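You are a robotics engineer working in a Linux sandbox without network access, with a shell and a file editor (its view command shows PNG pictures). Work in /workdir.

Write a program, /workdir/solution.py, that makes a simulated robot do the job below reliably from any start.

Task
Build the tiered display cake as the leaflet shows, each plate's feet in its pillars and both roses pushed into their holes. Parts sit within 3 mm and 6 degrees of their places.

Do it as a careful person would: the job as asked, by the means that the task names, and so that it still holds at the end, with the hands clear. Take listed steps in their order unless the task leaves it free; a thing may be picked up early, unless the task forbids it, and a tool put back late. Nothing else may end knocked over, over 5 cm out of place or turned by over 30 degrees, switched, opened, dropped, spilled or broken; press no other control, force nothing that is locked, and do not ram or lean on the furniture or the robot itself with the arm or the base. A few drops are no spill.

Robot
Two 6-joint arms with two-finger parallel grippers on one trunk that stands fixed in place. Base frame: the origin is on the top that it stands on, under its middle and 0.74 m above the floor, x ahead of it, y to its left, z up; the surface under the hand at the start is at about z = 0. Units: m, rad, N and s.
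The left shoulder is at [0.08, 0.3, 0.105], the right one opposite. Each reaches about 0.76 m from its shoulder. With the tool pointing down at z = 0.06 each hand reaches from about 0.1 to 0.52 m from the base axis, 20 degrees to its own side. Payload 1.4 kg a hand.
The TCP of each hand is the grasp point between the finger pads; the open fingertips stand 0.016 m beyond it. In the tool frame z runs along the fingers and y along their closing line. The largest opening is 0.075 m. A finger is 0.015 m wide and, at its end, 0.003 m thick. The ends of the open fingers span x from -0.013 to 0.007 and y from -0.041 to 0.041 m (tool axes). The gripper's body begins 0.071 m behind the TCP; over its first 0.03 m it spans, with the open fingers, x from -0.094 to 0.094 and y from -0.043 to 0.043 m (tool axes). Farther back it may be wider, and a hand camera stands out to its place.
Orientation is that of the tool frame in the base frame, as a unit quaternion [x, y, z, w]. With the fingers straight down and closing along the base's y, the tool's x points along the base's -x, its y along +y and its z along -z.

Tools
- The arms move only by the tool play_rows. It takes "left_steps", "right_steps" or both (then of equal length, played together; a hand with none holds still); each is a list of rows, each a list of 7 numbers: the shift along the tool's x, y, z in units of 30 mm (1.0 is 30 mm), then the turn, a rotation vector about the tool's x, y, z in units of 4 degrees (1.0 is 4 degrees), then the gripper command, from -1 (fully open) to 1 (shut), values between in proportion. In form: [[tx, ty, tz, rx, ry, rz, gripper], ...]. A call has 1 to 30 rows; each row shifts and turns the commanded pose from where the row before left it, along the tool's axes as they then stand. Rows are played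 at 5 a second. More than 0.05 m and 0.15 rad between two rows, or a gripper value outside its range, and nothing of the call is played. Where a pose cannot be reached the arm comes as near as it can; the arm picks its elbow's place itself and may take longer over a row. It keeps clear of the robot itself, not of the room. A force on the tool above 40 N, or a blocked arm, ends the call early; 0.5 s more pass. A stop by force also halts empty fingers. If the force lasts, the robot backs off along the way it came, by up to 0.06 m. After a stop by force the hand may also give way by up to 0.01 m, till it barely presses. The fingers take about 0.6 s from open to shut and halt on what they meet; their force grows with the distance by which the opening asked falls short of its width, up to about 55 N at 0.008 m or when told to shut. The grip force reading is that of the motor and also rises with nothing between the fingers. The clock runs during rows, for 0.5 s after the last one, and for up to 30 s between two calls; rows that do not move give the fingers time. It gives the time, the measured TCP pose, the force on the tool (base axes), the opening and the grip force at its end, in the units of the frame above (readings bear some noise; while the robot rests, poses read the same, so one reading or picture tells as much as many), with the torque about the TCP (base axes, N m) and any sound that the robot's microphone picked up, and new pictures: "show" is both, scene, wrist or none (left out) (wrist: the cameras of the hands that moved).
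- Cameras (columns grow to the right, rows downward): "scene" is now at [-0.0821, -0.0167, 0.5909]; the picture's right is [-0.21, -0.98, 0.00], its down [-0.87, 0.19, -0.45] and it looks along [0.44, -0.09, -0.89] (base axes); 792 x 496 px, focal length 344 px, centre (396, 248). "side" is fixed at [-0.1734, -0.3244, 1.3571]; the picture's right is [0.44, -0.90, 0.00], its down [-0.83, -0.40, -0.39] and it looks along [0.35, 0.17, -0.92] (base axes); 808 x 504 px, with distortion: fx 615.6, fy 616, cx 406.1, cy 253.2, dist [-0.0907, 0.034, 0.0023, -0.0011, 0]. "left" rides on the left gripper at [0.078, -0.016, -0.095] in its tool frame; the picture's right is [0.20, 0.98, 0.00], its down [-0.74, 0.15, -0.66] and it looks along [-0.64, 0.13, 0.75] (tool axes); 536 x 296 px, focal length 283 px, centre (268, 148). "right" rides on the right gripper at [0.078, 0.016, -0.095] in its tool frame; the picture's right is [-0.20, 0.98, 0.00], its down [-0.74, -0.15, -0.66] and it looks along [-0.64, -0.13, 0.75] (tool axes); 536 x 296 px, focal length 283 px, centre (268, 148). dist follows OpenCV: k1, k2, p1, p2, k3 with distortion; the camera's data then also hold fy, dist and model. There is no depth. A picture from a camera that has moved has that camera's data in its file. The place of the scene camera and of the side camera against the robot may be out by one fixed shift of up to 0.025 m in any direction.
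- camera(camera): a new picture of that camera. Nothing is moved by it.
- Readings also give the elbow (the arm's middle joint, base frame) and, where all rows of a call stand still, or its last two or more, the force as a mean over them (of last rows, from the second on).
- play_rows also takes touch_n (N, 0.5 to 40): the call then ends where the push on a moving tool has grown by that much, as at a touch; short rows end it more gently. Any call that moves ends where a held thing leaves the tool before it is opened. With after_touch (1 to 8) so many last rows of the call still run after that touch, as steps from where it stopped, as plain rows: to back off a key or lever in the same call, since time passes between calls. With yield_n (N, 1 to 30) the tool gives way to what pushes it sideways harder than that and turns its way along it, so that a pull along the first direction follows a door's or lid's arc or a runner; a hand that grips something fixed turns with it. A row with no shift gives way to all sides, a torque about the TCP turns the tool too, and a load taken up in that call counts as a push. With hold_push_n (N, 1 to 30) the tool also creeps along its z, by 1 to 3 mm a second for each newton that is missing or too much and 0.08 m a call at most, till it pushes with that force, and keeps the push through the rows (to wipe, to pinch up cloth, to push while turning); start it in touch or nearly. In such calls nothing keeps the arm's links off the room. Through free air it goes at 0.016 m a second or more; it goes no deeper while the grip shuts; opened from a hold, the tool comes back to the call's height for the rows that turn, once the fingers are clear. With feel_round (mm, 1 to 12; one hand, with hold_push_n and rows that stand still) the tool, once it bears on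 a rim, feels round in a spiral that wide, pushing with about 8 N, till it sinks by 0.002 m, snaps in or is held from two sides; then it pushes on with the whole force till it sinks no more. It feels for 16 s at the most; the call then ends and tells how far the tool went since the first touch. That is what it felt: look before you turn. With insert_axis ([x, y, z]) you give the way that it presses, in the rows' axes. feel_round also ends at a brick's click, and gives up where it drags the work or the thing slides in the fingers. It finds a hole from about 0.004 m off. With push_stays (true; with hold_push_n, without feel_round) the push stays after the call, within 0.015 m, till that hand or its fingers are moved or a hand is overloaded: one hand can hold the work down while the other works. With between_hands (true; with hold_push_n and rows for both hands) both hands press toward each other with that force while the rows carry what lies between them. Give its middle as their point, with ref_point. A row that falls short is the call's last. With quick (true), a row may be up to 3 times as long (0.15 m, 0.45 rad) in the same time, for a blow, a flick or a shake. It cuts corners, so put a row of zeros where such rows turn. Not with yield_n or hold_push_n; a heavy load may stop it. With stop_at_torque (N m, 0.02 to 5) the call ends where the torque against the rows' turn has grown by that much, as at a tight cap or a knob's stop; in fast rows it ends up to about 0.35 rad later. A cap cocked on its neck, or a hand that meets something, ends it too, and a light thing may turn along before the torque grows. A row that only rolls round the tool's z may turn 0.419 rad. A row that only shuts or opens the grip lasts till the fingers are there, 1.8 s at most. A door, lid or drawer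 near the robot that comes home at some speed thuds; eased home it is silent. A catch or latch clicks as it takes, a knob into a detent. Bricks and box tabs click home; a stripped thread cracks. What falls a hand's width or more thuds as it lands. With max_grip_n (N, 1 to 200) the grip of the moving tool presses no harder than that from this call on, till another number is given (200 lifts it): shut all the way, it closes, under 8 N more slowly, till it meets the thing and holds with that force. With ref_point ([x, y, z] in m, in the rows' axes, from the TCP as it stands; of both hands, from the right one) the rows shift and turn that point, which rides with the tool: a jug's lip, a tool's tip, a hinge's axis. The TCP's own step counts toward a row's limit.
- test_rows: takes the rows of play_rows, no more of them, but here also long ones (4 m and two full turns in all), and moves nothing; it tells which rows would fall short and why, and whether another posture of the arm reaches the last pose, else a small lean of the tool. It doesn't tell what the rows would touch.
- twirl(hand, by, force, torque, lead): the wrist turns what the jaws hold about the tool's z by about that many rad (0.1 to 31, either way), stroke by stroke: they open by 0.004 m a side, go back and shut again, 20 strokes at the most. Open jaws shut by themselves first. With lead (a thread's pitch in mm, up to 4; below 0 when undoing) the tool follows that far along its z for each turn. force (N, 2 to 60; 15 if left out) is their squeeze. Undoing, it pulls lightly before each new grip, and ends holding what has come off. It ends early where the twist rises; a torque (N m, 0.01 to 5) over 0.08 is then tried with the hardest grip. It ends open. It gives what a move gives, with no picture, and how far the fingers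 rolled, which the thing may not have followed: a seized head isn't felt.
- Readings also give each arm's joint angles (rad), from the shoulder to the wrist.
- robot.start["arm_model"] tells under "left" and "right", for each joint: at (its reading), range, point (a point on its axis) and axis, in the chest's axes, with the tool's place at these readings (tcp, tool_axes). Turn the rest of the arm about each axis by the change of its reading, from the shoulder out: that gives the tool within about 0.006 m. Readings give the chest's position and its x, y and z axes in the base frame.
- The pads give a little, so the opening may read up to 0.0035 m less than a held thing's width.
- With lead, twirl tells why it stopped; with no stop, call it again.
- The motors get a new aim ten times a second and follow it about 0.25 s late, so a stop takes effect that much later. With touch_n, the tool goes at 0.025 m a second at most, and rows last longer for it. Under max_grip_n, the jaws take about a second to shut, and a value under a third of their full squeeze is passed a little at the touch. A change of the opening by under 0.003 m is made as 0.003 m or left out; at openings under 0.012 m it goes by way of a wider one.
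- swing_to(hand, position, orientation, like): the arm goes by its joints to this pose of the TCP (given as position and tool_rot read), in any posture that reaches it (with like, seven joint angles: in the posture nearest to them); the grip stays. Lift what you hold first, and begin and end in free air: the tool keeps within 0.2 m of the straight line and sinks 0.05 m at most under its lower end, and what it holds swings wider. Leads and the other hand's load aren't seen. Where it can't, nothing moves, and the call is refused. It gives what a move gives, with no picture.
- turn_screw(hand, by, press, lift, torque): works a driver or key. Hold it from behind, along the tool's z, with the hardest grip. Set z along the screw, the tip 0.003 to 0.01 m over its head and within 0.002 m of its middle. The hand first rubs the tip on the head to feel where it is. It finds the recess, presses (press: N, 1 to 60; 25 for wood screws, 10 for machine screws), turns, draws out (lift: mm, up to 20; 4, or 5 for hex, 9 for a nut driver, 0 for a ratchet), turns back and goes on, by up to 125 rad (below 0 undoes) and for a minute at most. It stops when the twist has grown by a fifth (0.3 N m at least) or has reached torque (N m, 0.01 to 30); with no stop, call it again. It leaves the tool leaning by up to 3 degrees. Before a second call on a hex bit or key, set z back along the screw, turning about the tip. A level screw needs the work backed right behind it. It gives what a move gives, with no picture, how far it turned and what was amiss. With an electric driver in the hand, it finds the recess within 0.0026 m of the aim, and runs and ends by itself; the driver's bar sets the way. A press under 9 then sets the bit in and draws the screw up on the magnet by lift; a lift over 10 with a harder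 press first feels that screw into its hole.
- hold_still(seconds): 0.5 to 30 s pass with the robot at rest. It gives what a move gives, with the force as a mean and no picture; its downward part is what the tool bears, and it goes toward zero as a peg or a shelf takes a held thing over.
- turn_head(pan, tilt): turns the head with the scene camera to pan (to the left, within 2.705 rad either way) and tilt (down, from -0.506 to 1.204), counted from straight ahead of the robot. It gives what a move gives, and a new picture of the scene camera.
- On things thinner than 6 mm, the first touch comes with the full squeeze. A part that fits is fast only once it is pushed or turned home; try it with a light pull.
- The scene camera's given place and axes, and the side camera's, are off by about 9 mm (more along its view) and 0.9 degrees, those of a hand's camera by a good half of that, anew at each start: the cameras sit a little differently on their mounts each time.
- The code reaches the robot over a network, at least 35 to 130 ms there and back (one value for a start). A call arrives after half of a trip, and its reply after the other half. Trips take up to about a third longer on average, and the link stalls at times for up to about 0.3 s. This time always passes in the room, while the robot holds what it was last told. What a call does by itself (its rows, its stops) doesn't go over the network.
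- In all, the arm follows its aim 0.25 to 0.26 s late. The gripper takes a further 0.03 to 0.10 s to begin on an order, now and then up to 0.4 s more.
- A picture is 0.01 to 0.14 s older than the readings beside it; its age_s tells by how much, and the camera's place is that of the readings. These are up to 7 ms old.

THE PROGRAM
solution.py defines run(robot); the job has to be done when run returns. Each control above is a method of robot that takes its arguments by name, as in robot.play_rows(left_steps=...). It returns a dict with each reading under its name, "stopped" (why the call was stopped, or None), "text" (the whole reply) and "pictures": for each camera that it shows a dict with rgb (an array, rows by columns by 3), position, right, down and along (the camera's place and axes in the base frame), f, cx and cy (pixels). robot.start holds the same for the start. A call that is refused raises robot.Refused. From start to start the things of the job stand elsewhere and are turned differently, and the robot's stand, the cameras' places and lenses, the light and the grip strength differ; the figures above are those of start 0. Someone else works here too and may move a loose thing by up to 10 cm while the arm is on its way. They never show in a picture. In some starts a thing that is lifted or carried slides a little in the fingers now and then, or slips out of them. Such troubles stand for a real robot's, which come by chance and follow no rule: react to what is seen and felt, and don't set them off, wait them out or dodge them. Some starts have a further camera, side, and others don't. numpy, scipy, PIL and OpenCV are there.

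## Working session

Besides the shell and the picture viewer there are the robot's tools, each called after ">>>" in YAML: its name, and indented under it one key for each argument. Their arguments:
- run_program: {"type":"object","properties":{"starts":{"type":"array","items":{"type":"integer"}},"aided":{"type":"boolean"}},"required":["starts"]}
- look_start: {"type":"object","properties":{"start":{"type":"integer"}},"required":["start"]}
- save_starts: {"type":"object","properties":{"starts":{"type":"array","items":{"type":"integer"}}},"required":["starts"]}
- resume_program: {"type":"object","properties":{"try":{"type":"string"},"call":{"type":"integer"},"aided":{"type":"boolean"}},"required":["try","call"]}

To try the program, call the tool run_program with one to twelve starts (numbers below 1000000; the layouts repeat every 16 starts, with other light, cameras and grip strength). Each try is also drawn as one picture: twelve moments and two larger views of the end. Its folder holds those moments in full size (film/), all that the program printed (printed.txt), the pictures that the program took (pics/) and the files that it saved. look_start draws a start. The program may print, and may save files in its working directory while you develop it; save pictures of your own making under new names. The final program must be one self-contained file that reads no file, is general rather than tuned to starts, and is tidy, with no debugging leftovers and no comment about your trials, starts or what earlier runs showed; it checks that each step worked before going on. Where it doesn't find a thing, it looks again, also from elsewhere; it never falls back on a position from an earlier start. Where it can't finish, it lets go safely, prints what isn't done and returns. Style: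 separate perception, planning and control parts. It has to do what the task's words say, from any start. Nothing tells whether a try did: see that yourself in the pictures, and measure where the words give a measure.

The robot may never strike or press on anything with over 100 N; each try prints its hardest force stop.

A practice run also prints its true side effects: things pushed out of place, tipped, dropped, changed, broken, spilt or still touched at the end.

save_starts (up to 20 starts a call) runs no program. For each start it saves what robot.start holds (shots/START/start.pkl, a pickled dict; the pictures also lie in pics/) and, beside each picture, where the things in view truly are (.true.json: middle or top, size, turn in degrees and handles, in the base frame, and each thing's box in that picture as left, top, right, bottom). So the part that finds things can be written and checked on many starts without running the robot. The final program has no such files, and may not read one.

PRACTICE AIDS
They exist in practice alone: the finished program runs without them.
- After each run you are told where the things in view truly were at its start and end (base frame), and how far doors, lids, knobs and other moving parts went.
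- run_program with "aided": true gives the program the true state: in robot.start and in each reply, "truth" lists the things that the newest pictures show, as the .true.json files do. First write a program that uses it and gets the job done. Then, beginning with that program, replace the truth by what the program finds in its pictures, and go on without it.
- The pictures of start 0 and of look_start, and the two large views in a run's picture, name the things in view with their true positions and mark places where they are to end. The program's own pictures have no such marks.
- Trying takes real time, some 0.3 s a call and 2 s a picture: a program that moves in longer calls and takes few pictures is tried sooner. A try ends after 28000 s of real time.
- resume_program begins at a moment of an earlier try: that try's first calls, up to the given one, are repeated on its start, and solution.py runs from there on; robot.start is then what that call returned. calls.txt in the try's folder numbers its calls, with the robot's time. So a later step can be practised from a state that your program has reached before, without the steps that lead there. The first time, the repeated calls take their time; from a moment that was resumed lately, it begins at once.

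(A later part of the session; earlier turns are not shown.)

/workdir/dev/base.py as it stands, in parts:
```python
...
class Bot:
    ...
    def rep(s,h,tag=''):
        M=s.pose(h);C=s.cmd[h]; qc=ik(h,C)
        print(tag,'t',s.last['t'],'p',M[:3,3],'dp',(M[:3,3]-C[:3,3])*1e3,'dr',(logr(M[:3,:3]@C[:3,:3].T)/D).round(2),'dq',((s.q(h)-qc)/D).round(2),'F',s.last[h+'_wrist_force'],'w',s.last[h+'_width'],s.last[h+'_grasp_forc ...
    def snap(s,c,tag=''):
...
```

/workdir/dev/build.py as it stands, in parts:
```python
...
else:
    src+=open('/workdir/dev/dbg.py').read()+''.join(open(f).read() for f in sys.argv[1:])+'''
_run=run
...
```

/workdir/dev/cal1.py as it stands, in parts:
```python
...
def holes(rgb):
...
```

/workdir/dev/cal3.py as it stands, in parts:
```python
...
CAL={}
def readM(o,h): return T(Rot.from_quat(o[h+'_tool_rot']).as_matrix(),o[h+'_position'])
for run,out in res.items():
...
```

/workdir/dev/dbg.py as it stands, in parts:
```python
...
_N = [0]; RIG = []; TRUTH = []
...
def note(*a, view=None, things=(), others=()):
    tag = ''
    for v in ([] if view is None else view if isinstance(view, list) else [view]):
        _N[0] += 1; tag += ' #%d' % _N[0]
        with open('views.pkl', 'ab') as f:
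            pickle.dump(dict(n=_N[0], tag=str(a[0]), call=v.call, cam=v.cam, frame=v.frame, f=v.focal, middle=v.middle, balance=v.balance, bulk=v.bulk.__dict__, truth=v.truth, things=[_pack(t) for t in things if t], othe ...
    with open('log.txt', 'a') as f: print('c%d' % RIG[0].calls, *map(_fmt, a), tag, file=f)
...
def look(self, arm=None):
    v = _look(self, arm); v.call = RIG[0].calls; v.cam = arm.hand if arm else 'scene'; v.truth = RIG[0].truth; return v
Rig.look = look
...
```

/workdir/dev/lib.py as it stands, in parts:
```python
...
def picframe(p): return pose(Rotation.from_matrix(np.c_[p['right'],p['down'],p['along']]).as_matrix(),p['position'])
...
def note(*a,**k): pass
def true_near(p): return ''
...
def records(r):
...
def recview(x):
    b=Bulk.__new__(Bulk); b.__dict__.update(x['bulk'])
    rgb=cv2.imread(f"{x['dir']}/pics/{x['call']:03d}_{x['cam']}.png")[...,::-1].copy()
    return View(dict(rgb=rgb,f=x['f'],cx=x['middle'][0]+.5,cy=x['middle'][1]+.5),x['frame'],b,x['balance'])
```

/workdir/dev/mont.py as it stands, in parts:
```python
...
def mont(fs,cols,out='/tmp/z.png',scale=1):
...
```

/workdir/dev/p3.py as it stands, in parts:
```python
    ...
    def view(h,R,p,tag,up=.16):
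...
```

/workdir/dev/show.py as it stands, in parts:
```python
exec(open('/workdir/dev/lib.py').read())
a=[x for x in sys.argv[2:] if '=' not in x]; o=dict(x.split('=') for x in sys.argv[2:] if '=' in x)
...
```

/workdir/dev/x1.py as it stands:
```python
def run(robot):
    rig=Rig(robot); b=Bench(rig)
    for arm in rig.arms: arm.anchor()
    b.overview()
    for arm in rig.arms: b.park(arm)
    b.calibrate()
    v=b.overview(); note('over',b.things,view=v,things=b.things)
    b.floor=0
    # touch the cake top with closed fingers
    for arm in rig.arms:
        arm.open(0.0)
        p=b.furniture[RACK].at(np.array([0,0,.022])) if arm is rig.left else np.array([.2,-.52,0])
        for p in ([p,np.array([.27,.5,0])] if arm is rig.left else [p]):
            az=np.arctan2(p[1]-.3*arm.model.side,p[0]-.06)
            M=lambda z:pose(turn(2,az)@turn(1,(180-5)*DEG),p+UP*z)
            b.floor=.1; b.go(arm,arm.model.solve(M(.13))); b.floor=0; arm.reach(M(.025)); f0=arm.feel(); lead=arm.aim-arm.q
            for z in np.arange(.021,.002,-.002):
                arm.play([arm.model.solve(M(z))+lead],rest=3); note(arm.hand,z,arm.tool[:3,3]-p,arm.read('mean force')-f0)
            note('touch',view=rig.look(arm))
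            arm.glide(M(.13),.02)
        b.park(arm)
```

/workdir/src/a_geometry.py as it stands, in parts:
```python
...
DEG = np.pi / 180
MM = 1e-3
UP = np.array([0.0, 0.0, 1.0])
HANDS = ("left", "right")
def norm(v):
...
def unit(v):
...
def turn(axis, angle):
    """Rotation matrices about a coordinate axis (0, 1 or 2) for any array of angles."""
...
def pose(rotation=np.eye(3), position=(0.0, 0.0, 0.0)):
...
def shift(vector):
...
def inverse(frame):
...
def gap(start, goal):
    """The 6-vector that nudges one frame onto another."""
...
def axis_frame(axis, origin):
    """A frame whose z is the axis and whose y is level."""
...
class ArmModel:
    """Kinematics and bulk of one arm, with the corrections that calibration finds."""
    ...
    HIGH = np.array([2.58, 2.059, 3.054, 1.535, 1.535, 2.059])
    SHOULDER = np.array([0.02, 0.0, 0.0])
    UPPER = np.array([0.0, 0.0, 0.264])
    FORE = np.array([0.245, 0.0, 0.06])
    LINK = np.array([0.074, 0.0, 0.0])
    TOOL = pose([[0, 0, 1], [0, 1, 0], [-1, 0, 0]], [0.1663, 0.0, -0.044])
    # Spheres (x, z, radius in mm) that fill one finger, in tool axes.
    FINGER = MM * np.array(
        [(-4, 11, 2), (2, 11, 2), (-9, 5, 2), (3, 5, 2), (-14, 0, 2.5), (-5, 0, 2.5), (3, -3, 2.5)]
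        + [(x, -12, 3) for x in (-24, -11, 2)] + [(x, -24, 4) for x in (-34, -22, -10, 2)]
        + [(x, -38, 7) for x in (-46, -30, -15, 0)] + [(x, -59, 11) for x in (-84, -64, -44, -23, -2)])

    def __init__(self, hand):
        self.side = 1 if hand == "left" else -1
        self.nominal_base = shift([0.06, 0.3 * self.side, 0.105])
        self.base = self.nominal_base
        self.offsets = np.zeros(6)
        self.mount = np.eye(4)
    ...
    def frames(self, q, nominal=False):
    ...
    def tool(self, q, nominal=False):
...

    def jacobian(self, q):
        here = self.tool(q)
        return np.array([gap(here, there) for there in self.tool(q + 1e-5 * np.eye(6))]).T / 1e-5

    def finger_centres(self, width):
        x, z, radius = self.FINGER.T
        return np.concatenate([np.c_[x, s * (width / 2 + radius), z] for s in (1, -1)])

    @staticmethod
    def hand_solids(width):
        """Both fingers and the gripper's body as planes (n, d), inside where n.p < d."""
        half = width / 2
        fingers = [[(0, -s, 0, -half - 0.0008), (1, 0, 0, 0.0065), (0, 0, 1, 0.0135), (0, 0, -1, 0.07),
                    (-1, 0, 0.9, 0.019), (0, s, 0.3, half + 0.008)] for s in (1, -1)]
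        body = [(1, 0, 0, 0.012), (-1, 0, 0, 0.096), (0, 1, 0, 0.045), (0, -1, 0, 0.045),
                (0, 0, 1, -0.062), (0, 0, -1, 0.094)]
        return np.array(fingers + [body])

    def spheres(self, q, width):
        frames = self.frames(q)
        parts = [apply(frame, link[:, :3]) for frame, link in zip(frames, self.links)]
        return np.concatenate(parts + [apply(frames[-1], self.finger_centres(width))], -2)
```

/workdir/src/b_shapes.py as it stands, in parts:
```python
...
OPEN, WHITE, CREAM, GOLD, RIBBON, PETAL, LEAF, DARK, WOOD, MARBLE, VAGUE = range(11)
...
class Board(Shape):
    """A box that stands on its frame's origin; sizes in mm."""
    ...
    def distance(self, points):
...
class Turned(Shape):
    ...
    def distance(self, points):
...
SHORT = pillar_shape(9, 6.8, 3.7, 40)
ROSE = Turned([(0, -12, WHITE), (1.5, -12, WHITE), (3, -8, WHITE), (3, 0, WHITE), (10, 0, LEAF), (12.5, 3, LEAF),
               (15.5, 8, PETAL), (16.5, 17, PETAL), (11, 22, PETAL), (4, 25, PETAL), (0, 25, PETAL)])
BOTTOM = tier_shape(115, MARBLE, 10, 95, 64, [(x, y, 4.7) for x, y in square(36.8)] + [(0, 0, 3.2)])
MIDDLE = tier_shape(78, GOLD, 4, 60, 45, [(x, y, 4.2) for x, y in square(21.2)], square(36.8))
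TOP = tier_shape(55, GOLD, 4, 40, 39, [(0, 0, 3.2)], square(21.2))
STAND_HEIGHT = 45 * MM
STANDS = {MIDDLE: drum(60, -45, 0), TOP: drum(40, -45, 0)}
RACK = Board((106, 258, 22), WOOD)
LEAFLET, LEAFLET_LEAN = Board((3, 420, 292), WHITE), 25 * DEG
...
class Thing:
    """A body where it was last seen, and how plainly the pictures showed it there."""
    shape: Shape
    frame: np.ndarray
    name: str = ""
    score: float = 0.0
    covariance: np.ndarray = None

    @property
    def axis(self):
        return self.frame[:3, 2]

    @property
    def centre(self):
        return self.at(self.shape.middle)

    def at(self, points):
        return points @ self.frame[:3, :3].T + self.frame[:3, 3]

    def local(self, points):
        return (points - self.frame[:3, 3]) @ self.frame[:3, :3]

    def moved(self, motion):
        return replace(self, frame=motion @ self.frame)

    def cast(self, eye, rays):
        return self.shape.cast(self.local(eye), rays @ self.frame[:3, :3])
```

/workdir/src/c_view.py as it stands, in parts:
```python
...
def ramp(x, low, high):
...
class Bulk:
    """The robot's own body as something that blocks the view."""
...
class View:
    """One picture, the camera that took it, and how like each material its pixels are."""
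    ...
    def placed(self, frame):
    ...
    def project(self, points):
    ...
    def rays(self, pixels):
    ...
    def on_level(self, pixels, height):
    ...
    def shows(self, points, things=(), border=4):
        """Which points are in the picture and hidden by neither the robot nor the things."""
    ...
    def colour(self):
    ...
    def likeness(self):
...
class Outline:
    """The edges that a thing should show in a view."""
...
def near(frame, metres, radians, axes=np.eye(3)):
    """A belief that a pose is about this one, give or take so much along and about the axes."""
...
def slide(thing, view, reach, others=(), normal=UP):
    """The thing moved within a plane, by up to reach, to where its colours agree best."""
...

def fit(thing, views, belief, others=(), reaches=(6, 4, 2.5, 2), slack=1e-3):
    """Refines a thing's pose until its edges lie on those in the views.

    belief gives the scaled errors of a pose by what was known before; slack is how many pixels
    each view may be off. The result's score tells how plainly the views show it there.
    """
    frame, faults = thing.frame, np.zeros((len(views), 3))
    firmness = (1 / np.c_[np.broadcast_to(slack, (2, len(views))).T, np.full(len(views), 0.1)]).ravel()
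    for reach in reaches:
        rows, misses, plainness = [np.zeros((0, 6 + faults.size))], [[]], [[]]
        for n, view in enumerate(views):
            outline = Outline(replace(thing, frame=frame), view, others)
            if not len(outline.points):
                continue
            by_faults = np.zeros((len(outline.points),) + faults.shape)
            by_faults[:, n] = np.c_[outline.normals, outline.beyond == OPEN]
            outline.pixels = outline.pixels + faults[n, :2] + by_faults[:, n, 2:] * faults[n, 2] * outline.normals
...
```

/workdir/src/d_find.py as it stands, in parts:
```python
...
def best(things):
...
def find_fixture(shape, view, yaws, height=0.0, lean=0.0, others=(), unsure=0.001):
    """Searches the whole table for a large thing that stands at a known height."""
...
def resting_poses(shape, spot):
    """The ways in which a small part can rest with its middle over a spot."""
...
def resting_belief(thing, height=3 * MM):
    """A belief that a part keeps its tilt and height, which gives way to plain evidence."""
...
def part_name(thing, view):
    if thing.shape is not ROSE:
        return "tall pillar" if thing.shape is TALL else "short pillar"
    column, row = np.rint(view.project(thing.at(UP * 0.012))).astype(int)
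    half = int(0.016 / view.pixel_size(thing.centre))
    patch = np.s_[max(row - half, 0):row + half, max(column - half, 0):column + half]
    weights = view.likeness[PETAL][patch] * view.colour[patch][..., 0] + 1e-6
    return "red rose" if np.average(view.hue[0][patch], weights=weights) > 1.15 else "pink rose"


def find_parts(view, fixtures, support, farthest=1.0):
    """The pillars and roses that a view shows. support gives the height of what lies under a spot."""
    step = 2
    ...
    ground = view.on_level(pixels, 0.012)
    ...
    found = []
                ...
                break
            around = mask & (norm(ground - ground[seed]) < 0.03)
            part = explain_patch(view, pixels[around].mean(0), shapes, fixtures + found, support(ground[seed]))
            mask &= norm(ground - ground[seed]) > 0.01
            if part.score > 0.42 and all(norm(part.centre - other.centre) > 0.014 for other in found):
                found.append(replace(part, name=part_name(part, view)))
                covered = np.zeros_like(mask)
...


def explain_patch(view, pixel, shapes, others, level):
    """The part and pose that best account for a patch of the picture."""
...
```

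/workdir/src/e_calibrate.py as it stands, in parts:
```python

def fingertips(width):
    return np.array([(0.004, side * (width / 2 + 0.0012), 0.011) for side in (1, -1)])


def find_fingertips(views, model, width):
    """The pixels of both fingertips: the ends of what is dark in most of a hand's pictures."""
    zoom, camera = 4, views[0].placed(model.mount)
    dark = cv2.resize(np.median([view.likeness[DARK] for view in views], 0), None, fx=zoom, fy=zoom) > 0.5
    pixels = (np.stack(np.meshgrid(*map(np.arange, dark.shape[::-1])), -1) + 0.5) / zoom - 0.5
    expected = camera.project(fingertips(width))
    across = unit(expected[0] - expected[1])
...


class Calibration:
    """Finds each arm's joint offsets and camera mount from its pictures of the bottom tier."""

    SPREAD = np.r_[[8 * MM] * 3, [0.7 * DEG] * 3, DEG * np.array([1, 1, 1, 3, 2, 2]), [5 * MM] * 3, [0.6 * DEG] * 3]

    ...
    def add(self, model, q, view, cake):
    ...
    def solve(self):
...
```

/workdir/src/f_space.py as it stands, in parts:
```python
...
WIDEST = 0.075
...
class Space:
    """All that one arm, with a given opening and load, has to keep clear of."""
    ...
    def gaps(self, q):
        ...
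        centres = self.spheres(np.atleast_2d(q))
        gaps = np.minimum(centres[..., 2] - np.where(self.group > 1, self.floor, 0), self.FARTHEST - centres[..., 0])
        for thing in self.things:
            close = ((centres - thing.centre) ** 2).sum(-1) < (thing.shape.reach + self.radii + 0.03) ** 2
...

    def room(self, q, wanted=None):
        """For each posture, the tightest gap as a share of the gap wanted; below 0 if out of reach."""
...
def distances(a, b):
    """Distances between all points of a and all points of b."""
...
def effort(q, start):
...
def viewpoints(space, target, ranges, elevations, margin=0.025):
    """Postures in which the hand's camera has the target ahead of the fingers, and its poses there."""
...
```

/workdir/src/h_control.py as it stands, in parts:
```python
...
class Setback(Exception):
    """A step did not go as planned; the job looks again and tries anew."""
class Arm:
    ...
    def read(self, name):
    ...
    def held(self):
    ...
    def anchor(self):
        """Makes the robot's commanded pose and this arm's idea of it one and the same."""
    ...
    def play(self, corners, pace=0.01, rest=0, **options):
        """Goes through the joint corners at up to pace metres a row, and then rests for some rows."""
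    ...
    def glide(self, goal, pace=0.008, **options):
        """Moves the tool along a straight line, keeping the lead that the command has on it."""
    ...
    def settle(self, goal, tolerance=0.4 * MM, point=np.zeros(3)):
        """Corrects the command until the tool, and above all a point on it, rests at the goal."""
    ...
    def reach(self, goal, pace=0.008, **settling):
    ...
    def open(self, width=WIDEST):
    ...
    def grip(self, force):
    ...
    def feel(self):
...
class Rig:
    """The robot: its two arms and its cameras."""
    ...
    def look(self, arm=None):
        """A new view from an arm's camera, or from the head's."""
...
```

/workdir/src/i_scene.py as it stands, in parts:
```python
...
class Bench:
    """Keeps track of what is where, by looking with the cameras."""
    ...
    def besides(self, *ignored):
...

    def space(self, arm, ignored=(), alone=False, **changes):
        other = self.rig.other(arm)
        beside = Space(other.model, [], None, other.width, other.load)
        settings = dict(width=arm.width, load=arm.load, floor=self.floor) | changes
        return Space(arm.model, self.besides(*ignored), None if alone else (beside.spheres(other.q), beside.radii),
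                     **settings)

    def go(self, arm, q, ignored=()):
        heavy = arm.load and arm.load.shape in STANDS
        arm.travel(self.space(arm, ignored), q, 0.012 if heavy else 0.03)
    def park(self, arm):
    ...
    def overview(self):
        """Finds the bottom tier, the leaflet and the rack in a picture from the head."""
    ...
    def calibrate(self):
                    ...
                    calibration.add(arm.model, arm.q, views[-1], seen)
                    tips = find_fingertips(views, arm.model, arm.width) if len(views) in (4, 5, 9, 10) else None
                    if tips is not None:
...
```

```bash
cd /workdir; cat runs/007_start10/log.txt; cat runs/007_start10/printed.txt; ls runs/007_start10/pics | head -14
```

```text
c7 cal left 0.4204 0.8157 0.04878  #1
c9 cal left 0.8344 0.8386 0.1081  #2
c11 cal left 0.9034 0.8465 0.2632  #3
c13 cal left 0.8879 0.8787 2.342  #4
c15 cal left 0.8045 0.8657 2.931  #5
c17 cal left 0.8276 0.8134 2.836  #6
c19 cal left 0.8529 0.813 2.654  #7
c21 cal left 0.9626 0.8745 2.578  #8
c24 cal left 0.9362 0.8771 1.429  #9
c26 cal left 0.8953 0.8543 1.424  #10
c29 cal right 0.4378 0.78 1.362  #11
c31 cal right 0.8381 0.7034 1.31  #12
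c33 cal right 0.9259 0.853 1.291  #13
c35 cal right 0.9445 0.8757 1.7  #14
c37 cal right 0.9441 0.8697 1.844  #15
c39 cal right 0.9279 0.8722 1.798  #16
c41 cal right 0.9127 0.7848 1.796  #17
c43 cal right 0.9285 0.853 1.777  #18
c45 cal right 0.8803 0.7783 1.473  #19
c48 cal right 0.9106 0.8347 1.44  #20
c49 calibrated [ 0.9868 -0.6286 -0.2452 -0.9378 -0.0909 -0.3978  0.7823 -1.1005 -0.5487 -0.7837  0.2661 -0.6087 -1.1521  0.9436  0.0005 -0.6878  0.7393  0.0896 -0.3137  0.2972  0.0769  0.6746  0.2585 -0.399  -0.3438 -1.2031 -0.0462
 -0.066   0.296   0.0577  0.2432 -0.8306  0.5182 -1.2703  1.2246  0.1869  0.2183  0.2433 -0.6679] [ 0.3144 -0.0526  0.    ] 
c50 over [<bottom tier [ 0.3144 -0.0526  0.032 ] tilt 0.0 az 0 s 0.81> < [0.5508 0.1985 0.1366] tilt 25.0 az 1 s 0.68> < [0.3184 0.234  0.009 ] tilt 0.0 az 43 s 0.71>]  #21
c56 left 0.021 [ 0.0005 -0.      0.0208] [0.09 0.42 0.53] 
c57 left 0.019 [ 0.0005 -0.0001  0.0188] [0.12 0.12 0.3 ] 
c58 left 0.017 [0.0002 0.0003 0.0167] [0.19 0.05 0.76] 
c59 left 0.015 [0.0001 0.     0.015 ] [-0.17 -0.04  2.78] 
c60 left 0.013 [0.0002 0.0001 0.0149] [ 1.54 -0.21  3.38] 
c61 left 0.011 [0.0002 0.0001 0.0149] [ 1.58 -0.38  5.24] 
c62 left 0.009 [0.0002 0.0002 0.0149] [ 1.81 -0.22  6.55] 
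c63 left 0.007 [ 0.0002 -0.0001  0.0149] [0.37 0.28 7.3 ] 
c64 left 0.005 [0.0002 0.     0.0148] [ 1.48 -0.66  9.56] 
c65 left 0.003 [0.0002 0.     0.0148] [ 1.61 -0.03 10.73] 
c66 touch  #22
c76 left 0.021 [-0.0005 -0.001   0.0236] [-0.55 -0.24  1.33] 
c77 left 0.019 [-0.0007 -0.0012  0.0221] [-0.93 -0.25  0.96] 
c78 left 0.017 [-0.0001 -0.0006  0.0202] [-0.55 -0.15  1.27] 
c79 left 0.015 [0.0002 0.     0.0193] [-1.36 -1.01  1.52] 
c80 left 0.013 [-0.0006 -0.001   0.017 ] [-0.3   0.17  1.59] 
c81 left 0.011 [-0.0006 -0.0009  0.0169] [-0.63 -0.69  2.97] 
c82 left 0.009 [-0.0005 -0.0009  0.0168] [-0.77 -0.54  4.86] 
c83 left 0.007 [-0.0005 -0.001   0.0168] [-0.86 -0.09  6.43] 
c84 left 0.005 [-0.0006 -0.0008  0.0167] [-0.32 -0.1   7.87] 
c85 left 0.003 [-0.0005 -0.0009  0.0167] [-0.31 -0.28  9.82] 
c86 touch  #23
c94 right 0.021 [ 0.0001 -0.001   0.0227] [-0.4   0.02  0.57] 
c95 right 0.019 [ 0.0003 -0.0008  0.0206] [-0.22  0.33  0.69] 
c96 right 0.017 [ 0.0004 -0.001   0.0193] [0.03 0.01 0.5 ] 
c97 right 0.015 [ 0.0007 -0.0013  0.0172] [-0.71  0.2   1.92] 
c98 right 0.013 [ 0.0007 -0.0013  0.0171] [ 0.25 -0.44  3.24] 
c99 right 0.011 [ 0.0004 -0.0015  0.0169] [0.67 0.75 4.68] 
c100 right 0.009 [ 0.0007 -0.0013  0.0169] [ 0.11 -1.47  7.02] 
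c101 right 0.007 [ 0.0007 -0.0013  0.0167] [ 0.46 -1.03  8.42] 
c102 right 0.005 [ 0.0006 -0.0013  0.0166] [ 0.4  -0.15 10.32] 
c103 right 0.003 [ 0.0008 -0.001   0.0169] [ 0.16 -0.76 12.33] 
c104 touch  #24
c106 cpu 26.77 
000_left.json
000_left.png
000_right.json
000_right.png
000_scene.json
000_scene.png
000_side.json
000_side.png
003_scene.json
003_scene.png
009_left.json
009_left.png
011_left.json
011_left.png
```

```bash
cd /workdir; head -14 runs/007_start10/calls.txt; tail -3 runs/007_start10/calls.txt;  ls runs/007_start10/pics | grep png | tr '\n' ' '
```

```text
1 1.4 s swing_to
2 2.1 s swing_to
3 2.2 s camera
4 13.7 s play_rows
5 17.1 s play_rows
6 21.0 s play_rows
7 21.0 s camera
8 23.5 s play_rows
9 23.6 s camera
10 27.6 s play_rows
11 27.6 s camera
12 31.1 s play_rows
13 31.1 s camera
14 37.1 s play_rows
104 199.3 s camera
105 201.2 s play_rows
106 204.2 s play_rows
000_left.png 000_right.png 000_scene.png 000_side.png 003_scene.png 009_left.png 011_left.png 014_left.png 016_left.png 019_left.png 021_left.png 024_left.png 026_left.png 030_left.png 033_left.png 037_right.png 039_right.png 042_right.png 044_right.png 047_right.png 049_right.png 052_right.png 054_right.png 057_right.png 061_right.png 064_scene.png 084_left.png 107_left.png 127_right.png 
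```

```bash
cd /workdir; python3 - <<'E'
s=open('dev/lib.py').read()
s=s.replace('''    rgb=cv2.imread(f"{x['dir']}/pics/{x['call']:03d}_{x['cam']}.png")[...,::-1].copy()
''','''    if 'png' in x: rgb=cv2.imdecode(x['png'],1)
    else:
        calls=[int(l.split()[0]) for l in open(x['dir']+'/calls.txt') if 'camera' in l]
        files=sorted([f for f in glob.glob(x['dir']+'/pics/*.png') if '/000_' not in f],key=lambda f:int(f.split('/')[-1].split('_')[0]))
        rgb=cv2.imread(files[calls.index(x['call'])])[...,::-1].copy()
''')
open('dev/lib.py','w').write(s)
s=open('dev/dbg.py').read()
s=s.replace("dict(n=_N[0],","dict(n=_N[0], png=cv2.imencode('.png', v.rgb)[1], q=v.q, widths=v.widths,").replace("v.truth = RIG[0].truth;","v.truth = RIG[0].truth; v.q = [a.q for a in self.arms]; v.widths = [a.width for a in self.arms];")
open('dev/dbg.py','w').write(s)
E
cat > /tmp/t6.py <<'E'
exec(open('/workdir/dev/lib.py').read())
R=records('007_start10'); st=pickle.load(open('shots/10/start.pkl','rb')); ims=[]
for h,n0 in(('left',1),('right',11)):
    m=ArmModel(h); m.mount=inverse(pose(Rotation.from_quat(st[h+'_tool_rot']).as_matrix(),st[h+'_position']))@picframe(st['pictures'][h])
    V=[recview(R[n0+i]) for i in range(10)]
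    for k in(4,5,9,10): t=find_fingertips(V[:k],m,.075); print(t.ravel(),V[0].placed(m.mount).project(fingertips(.075)).ravel())
    im=np.repeat((np.median([v.likeness[DARK] for v in V],0)*200).astype('uint8')[...,None],3,2)
    for p in t: cv2.circle(im,tuple(np.rint(p).astype(int)),2,(255,0,0))
    ims.append(im)
ims+=[cv2.resize(recview(R[n]).rgb[80:154,200:334],None,fx=4,fy=4,interpolation=cv2.INTER_CUBIC) for n in(23,24)]
mont(ims,2)
E
python3 /tmp/t6.py; df -h /workdir | tail -1
```

```text
[349.181  98.037 166.254  84.192] [349.976 131.198 184.424 103.043]
[361.579  82.819 166.646  83.329] [349.976 131.198 184.424 103.043]
[345.596 120.711 174.218  92.102] [349.976 131.198 184.424 103.043]
[345.733 120.483 174.354  92.052] [349.976 131.198 184.424 103.043]
[344.196  56.804 165.431 123.638] [351.57  106.085 184.537 134.175]
[344.657  56.743 164.449 124.108] [351.57  106.085 184.537 134.175]
[336.997  95.095 173.792 117.537] [351.57  106.085 184.537 134.175]
[336.961  95.099 164.538 123.733] [351.57  106.085 184.537 134.175]
/dev/vda        252G  1.7G   80G   3% /
```

View /tmp/z.png

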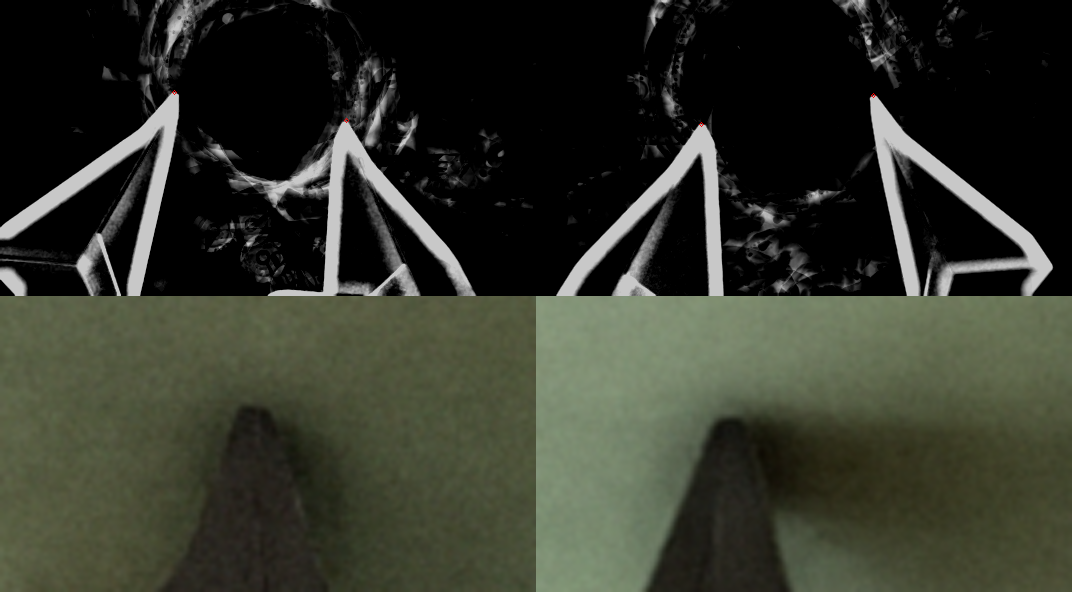

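```bash
cd /workdir; python3 - <<'E'
s=open('src/e_calibrate.py').read()
s=s.replace('''    dark = cv2.resize(np.median([view.likeness[DARK] for view in views], 0), None, fx=zoom, fy=zoom) > 0.5
''','''    light = np.mean([view.colour[..., 1] for view in views], 0)
    around = cv2.blur(cv2.morphologyEx(light, cv2.MORPH_CLOSE, np.ones((45, 45), np.uint8)), (9, 9))
    dark = cv2.resize(light / around, None, fx=zoom, fy=zoom) < 0.56
''').replace("dark in most of a hand's pictures","dark in all of a hand's pictures")
open('src/e_calibrate.py','w').write(s)
E
cat > /tmp/t7.py <<'E'
exec(open('/workdir/dev/lib.py').read())
rp=lambda o,h:pose(Rotation.from_quat(o[h+'_tool_rot']).as_matrix(),o[h+'_position'])
out={}
for run in ('runs/004_start7','runs/004_start10','runs/004_start11'):
    L=[l for l in pickle.load(open(run+'/log.pkl','rb')) if l['tag']=='cal']
    M={h:ArmModel(h) for h in HANDS}
    for h in HANDS: l=[l for l in L if l['cam']==h][0]; M[h].mount=inverse(rp(l['last'],h))@picframe(l['pic'])
    C=Calibration(list(M.values()),Thing(BOTTOM,shift([.31,-.05,0]))); V={h:[] for h in HANDS}
    for l in L:
        h=l['cam']; m=M[h]; q=m.solve(rp(l['last'],h),True); v=View(l['pic'],m.tool(q)@m.mount,Bulk([(m,q,.075)])); V[h].append(v)
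        g=slide(C.cake,v,.04); s=fit(g,[v],near(g.frame,.02,.06),reaches=(12,8,5,3,2)); del v.likeness,v.hue,v.contrast
        if s.score>.65: C.add(m,q,v,s)
        if len(V[h]) in(1,2,4,8,16,40): e=C.solve()
    print(run,e,C.cake.frame[:3,3]); print(C.values[3:].reshape(2,-1)*C.SPREAD*np.r_[[1e3]*3,[1/DEG]*9,[1e3]*3,[1/DEG]*3])
    for h in HANDS:
        t=find_fingertips(V[h],M[h],.075); cam=V[h][0].placed(M[h].mount); r=cam.rays(t)
        f=least_squares(lambda x:(cam.project(np.array([[x[0],x[1]+.0384,x[2]+x[3]],[x[0],x[1]-.0384,x[2]-x[3]]]))-t).ravel(),[0,0,.01,0],x_scale=.01)
        print(h,t.ravel(),f.x*1e3,[np.abs(find_fingertips(V[h][k::13],M[h],.075)-t).max().round(1) for k in range(4)])
        out[run[14:],h]=(M[h].base,M[h].offsets,M[h].mount)
pickle.dump(out,open('/tmp/cal2.pkl','wb'))
E
python3 /tmp/t7.py
```

```text
runs/004_start7 0.9403746786114312 [ 0.322 -0.047  0.   ]
[[ 1.347 -0.374 -0.133  0.364 -0.704  0.094  0.193  0.303  0.429 -1.991  1.003  0.665 11.594 -1.602 -8.948 -0.523 -0.007  0.061]
 [-2.194  0.174  0.289 -0.293 -0.647 -0.06  -0.122  0.154  0.319 -4.074  1.608 -0.463  1.777  1.068 -1.644 -0.017 -0.185 -0.067]]
left [339.824 131.208 188.433 106.395] [ 7.442 -0.483 11.321  0.046] [np.float64(0.2), np.float64(0.7), np.float64(0.2), np.float64(0.1)]
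right [347.728  99.03  183.124 127.229] [ 7.448  0.568 11.612 -0.037] [np.float64(0.2), np.float64(0.7), np.float64(0.0), np.float64(0.2)]
runs/004_start10 0.9297531947421723 [ 0.316 -0.053  0.   ]
[[-6.936 -1.625  2.052  0.564 -0.747 -0.349 -0.713  0.4    0.357 -4.305  2.032  0.298 -1.438  3.244  1.626 -0.219 -0.162 -0.065]
 [ 6.475  1.834 -1.916 -0.101 -0.63  -0.09  -0.184  0.238  0.394  0.308 -1.669  0.464 -4.473  7.049  2.247  0.359 -0.126 -0.192]]
left [345.365 121.888 174.59   92.611] [ 7.248 -0.387 11.687  0.203] [np.float64(0.2), np.float64(0.3), np.float64(0.1), np.float64(0.2)]
right [336.933  95.535 164.807 124.653] [ 7.326  0.53  10.906 -0.014] [np.float64(0.1), np.float64(0.1), np.float64(0.0), np.float64(0.1)]
runs/004_start11 0.9674128607630805 [ 0.312 -0.05   0.   ]
[[-1.311  0.916 -0.993  0.504 -1.106  0.022  0.044  0.528  0.318 -1.063 -0.524  0.695  1.718 -3.374 -6.787 -0.18  -0.29   0.158]
 [ 1.184 -0.925 -1.954 -0.428 -1.005 -0.111 -0.226  0.536  0.25  -0.258  1.033  0.114  7.068 -1.092 -3.675  0.499 -0.378  0.072]]
left [353.134 119.133 194.827  91.565] [ 7.497 -0.358 11.421 -0.036] [np.float64(0.2), np.float64(0.1), np.float64(0.1), np.float64(0.1)]
right [355.334 104.561 194.887 131.309] [ 7.716  0.358 11.221  0.028] [np.float64(0.5), np.float64(0.2), np.float64(0.2), np.float64(0.4)]
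```

```bash
cd /workdir; python3 - <<'E'
s=open('src/e_calibrate.py').read()
s=s.replace('''def fingertips(width):
    return np.array([(0.004, side * (width / 2 + 0.0012), 0.011) for side in (1, -1)])


''','').replace("fingertips(width))","model.fingertips(width))").replace("[0.7 * DEG] * 3","[1 * DEG] * 3")
open('src/e_calibrate.py','w').write(s)
s=open('src/a_geometry.py').read()
s=s.replace('''    def finger_centres(self''','''    def fingertips(self, width):
        """The corners of the fingers that the hand's camera sees as their ends."""
        return np.array([(7.4 * MM, s * (width / 2 + 0.9 * MM) - 0.4 * MM * self.side, 11.3 * MM) for s in (1, -1)])

    def finger_centres(self''')
s=s.replace('''[(-4, 11, 2), (2, 11, 2), (-9, 5, 2), (3, 5, 2), (-14, 0, 2.5), (-5, 0, 2.5), (3, -3, 2.5)]
        + [(x, -12, 3) for x in (-24, -11, 2)] + [(x, -24, 4) for x in (-34, -22, -10, 2)]''','''[(-2, 14.5, 1.5), (3, 14.5, 1.5), (-7, 8, 1.7), (0, 9, 1.7), (6, 9, 1.7), (-14, 0, 2.5), (-5, 0, 2.5), (5, 0, 2.5)]
        + [(x, -12, 3) for x in (-24, -10, 4)] + [(x, -24, 4.5) for x in (-34, -22, -10, 3)]''')
s=s.replace("(1, 0, 0, 0.0065), (0, 0, 1, 0.0135)","(1, 0, 0, 0.008), (0, 0, 1, 0.0155)").replace("(-1, 0, 0.9, 0.019)","(-1, 0, 0.9, 0.02)")
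open('src/a_geometry.py','w').write(s)
s=open('src/i_scene.py').read()
s=s.replace("if len(views) in (4, 5, 9, 10) else None","if len(views) > 3 else None")
open('src/i_scene.py','w').write(s)
s=open('src/b_shapes.py').read()
s=s.replace("Board((106, 258, 22)","Board((106, 258, 20)")
open('src/b_shapes.py','w').write(s)
s=open('src/d_find.py').read()
s=s[:s.index("def explain_patch")]+'''def explain_patch(views, pixel, shapes, others, level):
    """The part and pose that best account for a patch of the first view, and suit the other views."""
    guesses = []
    for shape in shapes:
        for frame in resting_poses(shape, UP * level):
            guess = Thing(shape, frame)
            guess = guess.moved(shift(views[0].on_level(pixel, guess.centre[2]) - guess.centre))
            guess = slide(guess, views[0], 0.018, others)
            guess.score += sum(slide(guess, view, 2.5 * MM, others).score for view in views[1:])
            guesses.append(guess)
    guesses.sort(key=lambda thing: -thing.score)
    fits = [fit(guess, views, resting_belief(guess), others, (4, 2.5, 1.5)) for guess in guesses[:5]]
    return best(replace(part, score=part.score * min(1.0, 0.3 + Outline(part, views[0], others).share),
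                        name=part_name(part, views[0])) for part in fits)
'''
s=s.replace("explain_patch(view, pixels","explain_patch([view], pixels").replace("found.append(replace(part, name=part_name(part, view)))","found.append(part)")
open('src/d_find.py','w').write(s)
s=open('src/c_view.py').read()
s=s.replace("reaches=(6, 4, 2.5, 2), slack=1e-3):","reaches=(6, 4, 2.5, 2), slack=1.5):").replace('''slack is how many pixels
    each view may be off.''','''slack is how many pixels
    a later view may be off against the first.''')
s=s.replace("    firmness = (1 / np.c_[np.broadcast_to(slack, (2, len(views))).T, np.full(len(views), 0.1)]).ravel()\n","    firmness = 1 / np.array([1e-3, 1e-3, 0.1] + [slack, slack, 0.1] * (len(views) - 1))\n")
open('src/c_view.py','w').write(s)
E
cat > src/g_plan.py <<'E'


@dataclass(frozen=True)
class Hold:
    """A way to hold a pillar or a rose: where on its axis, and how the fingers lean from it."""
    height: float
    diameter: float
    lean: float
    pad: tuple
    on_top: bool

    def tools(self, azimuths):
        """The tool's poses in the part's frame."""
        return pose(turn(2, azimuths) @ turn(1, np.pi - self.lean), UP * self.height) @ shift(-np.array(self.pad))


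def holds_for(shape):
    leans = np.arange(-170, 181, 10) * DEG
    if shape is ROSE:
        return [Hold(11 * MM, 0.033, lean, (-1 * MM, 0, 4 * MM), True) for lean in leans]
    shaft_pad = (-3 * MM, 0, 0.0175 - shape.radius)
    return ([Hold(shape.top - 5 * MM, 2 * shape.radius, lean, (0, 0, max(7 * MM, shaft_pad[2])), True) for lean in leans]
            + [Hold(17.5 * MM if shape is SHORT else 19 * MM, 2 * shape.radius, lean, shaft_pad, False)
               for lean in leans if abs(np.sin(lean)) > 0.7])


@dataclass
class Move:
    """A planned pose of a hand, reached along a straight line from a posture a little way off."""
    cost: float
    tool: np.ndarray
    away: np.ndarray
    opening: float = WIDEST
    hold: Hold = None

    def before(self, share=1.0):
        return shift(share * self.away) @ self.tool


def cheapest(moves):
    return min((move for move in moves if move and move.cost < 1e3), key=lambda move: move.cost, default=None)


def strain(space, tools, away, shares=(0.0, 0.35, 1.0)):
    """A cost for working at each tool pose and on the line away from it: 0 if roomy, infinite if impossible."""
    q = np.array([space.model.solve(shift(share * away) @ tools) for share in shares])
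    slack = space.model.slack(q).min(0)
    cost = np.where(slack > 0.04, 2 * ramp(slack, 0.2, 0.04), np.inf)
    room = np.ones(len(cost))
    for postures in q:
        open_ = np.isfinite(cost) & (room > -0.4)
        room[open_] = np.minimum(room[open_], space.room(postures[open_]))
    return np.where(room > -0.4, cost + 6 * (1 - room) ** 2, np.inf)


STIFFNESS = np.array([80.0, 80.0, 80.0, 10.0, 10.0, 10.0])
AZIMUTHS = np.arange(0, 360, 10) * DEG


def yielding(model, q, point, force):
    """How far the soft joints give way when the tool exerts a force at a point."""
    return model.torques(q, point, force) / STIFFNESS


def plan_seating(space, seat, load):
    """The best way round to bring a pillar or rose, held as it is, down into a hole."""
    tools = seat @ pose(turn(2, AZIMUTHS)) @ inverse(load.frame)
    away = seat[:3, 2] * 0.035
    cost = strain(space, tools, away)
    q = np.nan_to_num(space.model.solve(tools))
    pushing = yielding(space.model, q, seat[:3, 3], -20 * UP)
    cost += 10 * norm(pushing) + 3 * ramp(space.model.slack(q + pushing), 0.05, -0.05)
    return cheapest([Move(cost.min(), tools[cost.argmin()], away, space.width)])


def plan_picking(space_for, part, prospects):
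    """The best grasp on a loose part. prospects: what each hold would cost from there on."""
    frame, moves = axis_frame(part.axis, part.frame[:3, 3]), []
    for hold, later in prospects.items():
        tools = frame @ hold.tools(AZIMUTHS)
        tools = tools[(tools[:, 2, 2] < -0.2) & (np.abs(tools[:, 2, 1]) < 0.3)]
        if not len(tools) or not np.isfinite(later):
            continue
        away = 0.04 * unit(UP - tools[:, :3, 2])
        for spare, penalty in ((16 * MM, 0.0), (7 * MM, 1.5)):
            cost = strain(space_for(hold.diameter + spare), tools, away) + 5 * np.abs(tools[:, 2, 1]) + tools[:, 2, 2]
            n = cost.argmin()
            moves.append(Move(cost[n] + penalty + later, tools[n], away[n], hold.diameter + spare, hold))
    return cheapest(moves)
E
python3 - <<'E'
s=open('/workdir/src/a_geometry.py').read()
a=s.index("    def jacobian"); b=s.index("    def fingertips")
s=s[:a]+'''    def torques(self, q, point, force):
        """The joint torques with which the tool exerts a force at a point."""
        waist, upper, fore, link, tool = self.frames(q)
        wrist = tool @ inverse(self.TOOL)
        joints = zip((waist, upper, fore, link, link @ shift(self.LINK), wrist), (2, 1, 1, 1, 2, 0))
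        return np.stack([(np.cross(point - frame[..., :3, 3], force) * frame[..., :3, axis]).sum(-1)
                         for frame, axis in joints], -1)

'''+s[b:]
open('/workdir/src/a_geometry.py','w').write(s)
s=open('/workdir/src/f_space.py').read()
s=s.replace('''        gaps = np.minimum(centres[..., 2] - np.where(self.group > 1, self.floor, 0), self.FARTHEST - centres[..., 0])
''','''        floor = np.where(self.group > 1, self.floor, 0) - 3.5 * MM * (self.group == 5)
        gaps = np.minimum(centres[..., 2] - floor, self.FARTHEST - centres[..., 0])
''')
open('/workdir/src/f_space.py','w').write(s)
s=open('/workdir/src/i_scene.py').read()
s=s.replace('''        heavy = arm.load''','''        other = self.rig.other(arm)
        if not other.load and Space(arm.model, [], self.bulk_of(other), arm.width, arm.load).crowded(q):
            self.park(other)
        heavy = arm.load''')
s=s.replace('''        other = self.rig.other(arm)
        beside = Space(other.model, [], None, other.width, other.load)
        settings''','''        settings''').replace('''None if alone else (beside.spheres(other.q), beside.radii),
                     **settings)''','''None if alone else self.bulk_of(self.rig.other(arm)), **settings)''')
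s=s.replace('''    def space(self''','''    @staticmethod
    def bulk_of(arm):
        space = Space(arm.model, [], None, arm.width, arm.load)
        return space.spheres(arm.q), space.radii

    def space(self''')
s+='''
    def support(self, spot):
        """The height of what a part would lie on at a spot."""
        rack = self.furniture.get(RACK)
        return RACK.top if rack and RACK.distance(rack.local(spot) * [1, 1, 0] + RACK.middle) < -8 * MM else 0.0

    def watch(self, arm, target, ranges, elevations, sights=None, dislike=None, ignored=()):
        """Takes a picture of a target from the handiest place that has a clear sight of it."""
        sights = target[None] if sights is None else sights
        other = self.rig.other(arm)
        postures, cameras = viewpoints(self.space(arm, alone=not other.load), target, ranges, elevations)
        cost = 0.3 * effort(postures, arm.q) + 4 * norm(cameras[:, :3, 3] - target)
        cost += dislike(unit(cameras[:, :3, 3] - target)) if dislike else 0
        choices = []
        for n in np.argsort(cost)[:150]:
            bodies = [(arm.model, postures[n], arm.width)] + [(other.model, other.q, other.width)] * bool(other.load)
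            view = View(self.rig.robot.start["pictures"][arm.hand], cameras[n], Bulk(bodies))
            choices.append((cost[n] + 4 * (1 - view.shows(sights, self.besides(*ignored)).mean()), n))
            if choices[-1][0] == cost[n]:
                break
        if not choices:
            raise Setback(f"the {arm.hand} camera cannot get a sight of the place")
        self.go(arm, postures[min(choices)[1]])
        return self.rig.look(arm)

    def take_stock(self, view, farthest):
        """Replaces what is known of the loose parts by what a view shows of them."""
        found = find_parts(view, self.fixtures, self.support, farthest)
        note("stock", found, view=view, things=found, others=self.fixtures)  #D

        def outdated(part):
            in_sight = Outline(part, view, self.fixtures).share > 0.9 and norm(part.centre - view.eye) < farthest - 0.03
            return in_sight or any(norm(part.centre - new.centre) < 0.03 and (new.shape is ROSE) == (part.shape is ROSE)
                                   for new in found)
        self.loose = [part for part in self.loose if not outdated(part)] + found
        return found

    def find_tiers(self):
        arm, cake = self.rig.right, self.tiers[BOTTOM]
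        view = self.watch(arm, cake.centre + [0.06, -0.25, 0.03], (0.3, 0.34), (60, 75, 85), dislike=lambda d: -3 * d[:, 2])
        for shape, name in ((MIDDLE, "middle tier"), (TOP, "top tier")):
            tier = find_fixture(shape, view, np.arange(-45, 45, 15) * DEG if shape is MIDDLE else [0.0], STAND_HEIGHT, others=self.fixtures)
            note("tier", tier, view=view, things=[tier])  #D
            self.tiers[shape] = replace(tier, name=name)
            self.furniture[STANDS[shape]] = Thing(STANDS[shape], tier.frame)
'''
open('/workdir/src/i_scene.py','w').write(s)
s=open('/workdir/src/f_space.py').read()
s=s.replace('''    def room(self''','''    def crowded(self, q):
        """Whether the other arm would be in the way of work in this posture."""
        return (distances(self.spheres(q), self.other_arm[0]) - self.other_arm[1] - self.radii[:, None]).min() < 0.06

    def room(self''')
open('/workdir/src/f_space.py','w').write(s)
E
cat > dev/x2.py <<'E'

def setup(robot):
    rig=Rig(robot); b=Bench(rig)
    for arm in rig.arms: arm.anchor()
    b.overview()
    for arm in rig.arms: b.park(arm)
    b.calibrate()
    b.find_tiers(); b.park(rig.right)
    v=b.overview(); b.take_stock(v,1.0)
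    b.floor=0
    return rig,b
def run(robot):
    rig,b=setup(robot); arm,obs=rig.left,rig.right
    for name,spot,hole in (('tall pillar',[.398,.38,.03],1),('red rose',[.175,.161,.02],4)):
        v=b.watch(arm,np.array(spot),(.2,.23),(60,75,85),dislike=lambda d:-2*d[:,2],ignored=b.loose)
        part=min(b.take_stock(v,.34),key=lambda p:norm(p.centre-spot)); note(part,true_near(part.centre))
        v2=b.watch(arm,part.centre,(.16,.2),(30,40),ignored=[part])
        p2=explain_patch([v,v2],v.project(part.centre),[part.shape],b.besides(part),0.); note('two',p2,view=[v,v2],things=[p2])
        b.loose[b.loose.index(part)]=part=p2
        seat=b.tiers[BOTTOM].frame@shift(BOTTOM.holes[hole]); t=time.process_time()
        pros={}
        for h in holds_for(part.shape):
            m=h.on_top and abs(h.lean)<1.1 and plan_seating(b.space(arm,alone=True,width=h.diameter+.008),seat,Thing(part.shape,inverse(h.tools(0.))))
            pros[h]=m.cost if m else np.inf
        note([(round(h.lean/DEG),round(float(c),1)) for h,c in pros.items() if c<99])
        m=plan_picking(lambda w:b.space(arm,[part],alone=True,width=w),part,pros); note(m.cost,m.hold,time.process_time()-t)
        arm.open(m.opening); b.go(arm,arm.model.solve(m.before())); arm.settle(m.before(),1e-3)
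        v3=rig.look(arm); p3=fit(part,[v3,v,v2],resting_belief(part),b.besides(part)); note('hover',p3,view=v3,things=[p3])
        m.tool=shift(p3.at(UP*m.hold.height)-part.at(UP*m.hold.height))@m.tool
        arm.reach(m.before(.45)); arm.reach(m.tool); note('at',gap(arm.tool,m.tool))
        w=arm.grip(30); note('grip',w,arm.read('grasp_force'))
        b.loose.remove(part); arm.load=p3.moved(inverse(arm.tool)); arm.glide(m.before(),rest=1)
        v=rig.look(arm); h=fit(arm.held,[v],near(arm.held.frame,.003,.1)); note('lifted',arm.held,h,true_near(h.centre),arm.width,view=v,things=[h])
        s=plan_seating(b.space(arm,alone=True,width=m.hold.diameter+.008,load=None),seat,arm.load)
        b.go(arm,arm.model.solve(s.before())); arm.settle(s.before())
        y=arm.tool[:3,1]
        vo=b.watch(obs,arm.held.at(UP*-.006),(.15,.18,.22),(15,25,35),dislike=lambda d:-abs(d@y))
        v=rig.look(arm)
        for x in(v,vo): c=fit(b.tiers[BOTTOM],[x],near(b.tiers[BOTTOM].frame,.002,.005),b.seated+[arm.held]); note('cake',c.score,gap(b.tiers[BOTTOM].frame,c.frame))
        for vs in([v],[vo],[v,vo]):
            h=fit(arm.held,vs,near(arm.held.frame,.003,.1),b.things); note('held',h,h.at(UP*h.shape.bottom),true_near(h.centre),view=vs if len(vs)>1 else None,things=[h])
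        arm.load=h.moved(inverse(arm.tool)); s=plan_seating(b.space(arm,width=m.hold.diameter+.008,load=None),seat,arm.load)
        tip=arm.load.at(UP*h.shape.bottom)
        arm.reach(s.before(.45),point=tip); f0=arm.feel(); m0=arm.read('moment'); lead=arm.aim-arm.q; F=0; last=1
        for k in range(26):
            z=arm.held.frame[2,3]-seat[2,3]
            if last-z<.0005: F+=2 if F<6 else 4
            if F>27: break
            last=z; q=arm.model.solve(shift(UP*(z-.0015))@s.tool)
            arm.play([q+lead+yielding(arm.model,q,seat[:3,3],-F*UP)],rest=3)
            note('push',F,(arm.held.frame[:3,3]-seat[:3,3])*1e3,gap(s.tool,arm.tool)[3:]/DEG,arm.read('mean force')-f0,arm.read('moment')-m0,arm.width)
        v=rig.look(obs); note('pushed',true_near(arm.held.centre),view=v,things=[arm.held])
        q=arm.q
        for F in (0,-2,-4):
            arm.play([q+yielding(arm.model,q,seat[:3,3],-F*UP)],rest=3); note('pull',F,(arm.held.frame[:3,3]-seat[:3,3])*1e3,arm.read('mean force')-f0)
        arm.play([q+yielding(arm.model,q,seat[:3,3],-4*UP)],rest=1); arm.play([q],rest=1)
        b.seated.append(replace(arm.load,frame=seat)); arm.open(m.hold.diameter+.01); arm.glide(s.before())
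        v=rig.look(obs); note('done',true_near(seat[:3,3]+UP*.02),view=v,things=[b.seated[-1]])
        b.park(obs)
E
python3 dev/build.py dev/x2.py
```

```text
1382 lines
```

>>> run_program:
  starts: [10]
  aided: true

```text
start 10: the program ran to its end; ended at 312 s after 152 calls; force stops 0; side effects: none; picture: runs/008_start10/film.png
truly, at the start (base frame, m): middle cake tier middle [0.29, -0.3, 0.063], turned -90.0 degrees; top cake tier middle [0.455, -0.305, 0.06], turned -90.0 degrees; tall pillar middle [0.103, 0.061, 0.032], turned -42.0 degrees; short pillar middle [0.154, 0.433, 0.009], turned 15.0 degrees; tall pillar middle [0.408, 0.108, 0.011], turned -92.0 degrees; short pillar middle [0.203, 0.266, 0.009], turned 4.0 degrees; tall pillar middle [0.247, 0.08, 0.011], turned 126.0 degrees; short pillar middle [0.231, 0.144, 0.009], turned -39.0 degrees; tall pillar middle [0.398, 0.38, 0.032], turned -130.0 degrees; short pillar middle [0.316, 0.41, 0.009], turned -170.0 degrees; pink sugar rose middle [0.42, 0.166, 0.019], turned 85.0 degrees; red sugar rose middle [0.175, 0.161, 0.019], turned 126.0 degrees; leaflet middle [0.561, 0.204, 0.133], turned -89.0 degrees; bottom cake tier middle [0.31, -0.05, 0.032], turned -90.0 degrees
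truly, at the end (base frame, m): middle cake tier middle [0.29, -0.3, 0.063], turned -90.0 degrees; top cake tier middle [0.455, -0.305, 0.06], turned -90.0 degrees; tall pillar middle [0.103, 0.061, 0.032], turned -42.0 degrees; short pillar middle [0.154, 0.433, 0.009], turned 15.0 degrees; tall pillar middle [0.408, 0.108, 0.011], turned -92.0 degrees; short pillar middle [0.203, 0.266, 0.009], turned 4.0 degrees; tall pillar middle [0.247, 0.08, 0.011], turned 126.0 degrees; short pillar middle [0.231, 0.144, 0.009], turned -39.0 degrees; tall pillar middle [0.273, -0.013, 0.083], turned 146.0 degrees; short pillar middle [0.316, 0.41, 0.009], turned -170.0 degrees; pink sugar rose middle [0.42, 0.166, 0.019], turned 85.0 degrees; red sugar rose middle [0.175, 0.161, 0.019], turned 126.0 degrees; leaflet middle [0.561, 0.204, 0.133], turned -89.0 degrees; bottom cake tier middle [0.31, -0.05, 0.032], turned -90.0 degrees
ecent call last):
  File "solution.py", line 1380, in run
    try: _run(Counted(robot))
         ~~~~^^^^^^^^^^^^^^^^
  File "solution.py", line 1367, in run
    note('push',F,(arm.held.frame[:3,3]-seat[:3,3])*1e3,gap(s.tool,arm.tool)[3:]/DEG,arm.read('mean force')-f0,arm.read('moment')-m0,arm.width)
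                                                                                     ~~~~~~~~^^^^^^^^^^^^^^
  File "solution.py", line 1023, in read
    return np.array(self.rig.reading[f"{self.hand}_{name}"])
                    ~~~~~~~~~~~~~~~~^^^^^^^^^^^^^^^^^^^^^^^
KeyError: 'left_mean force'
```

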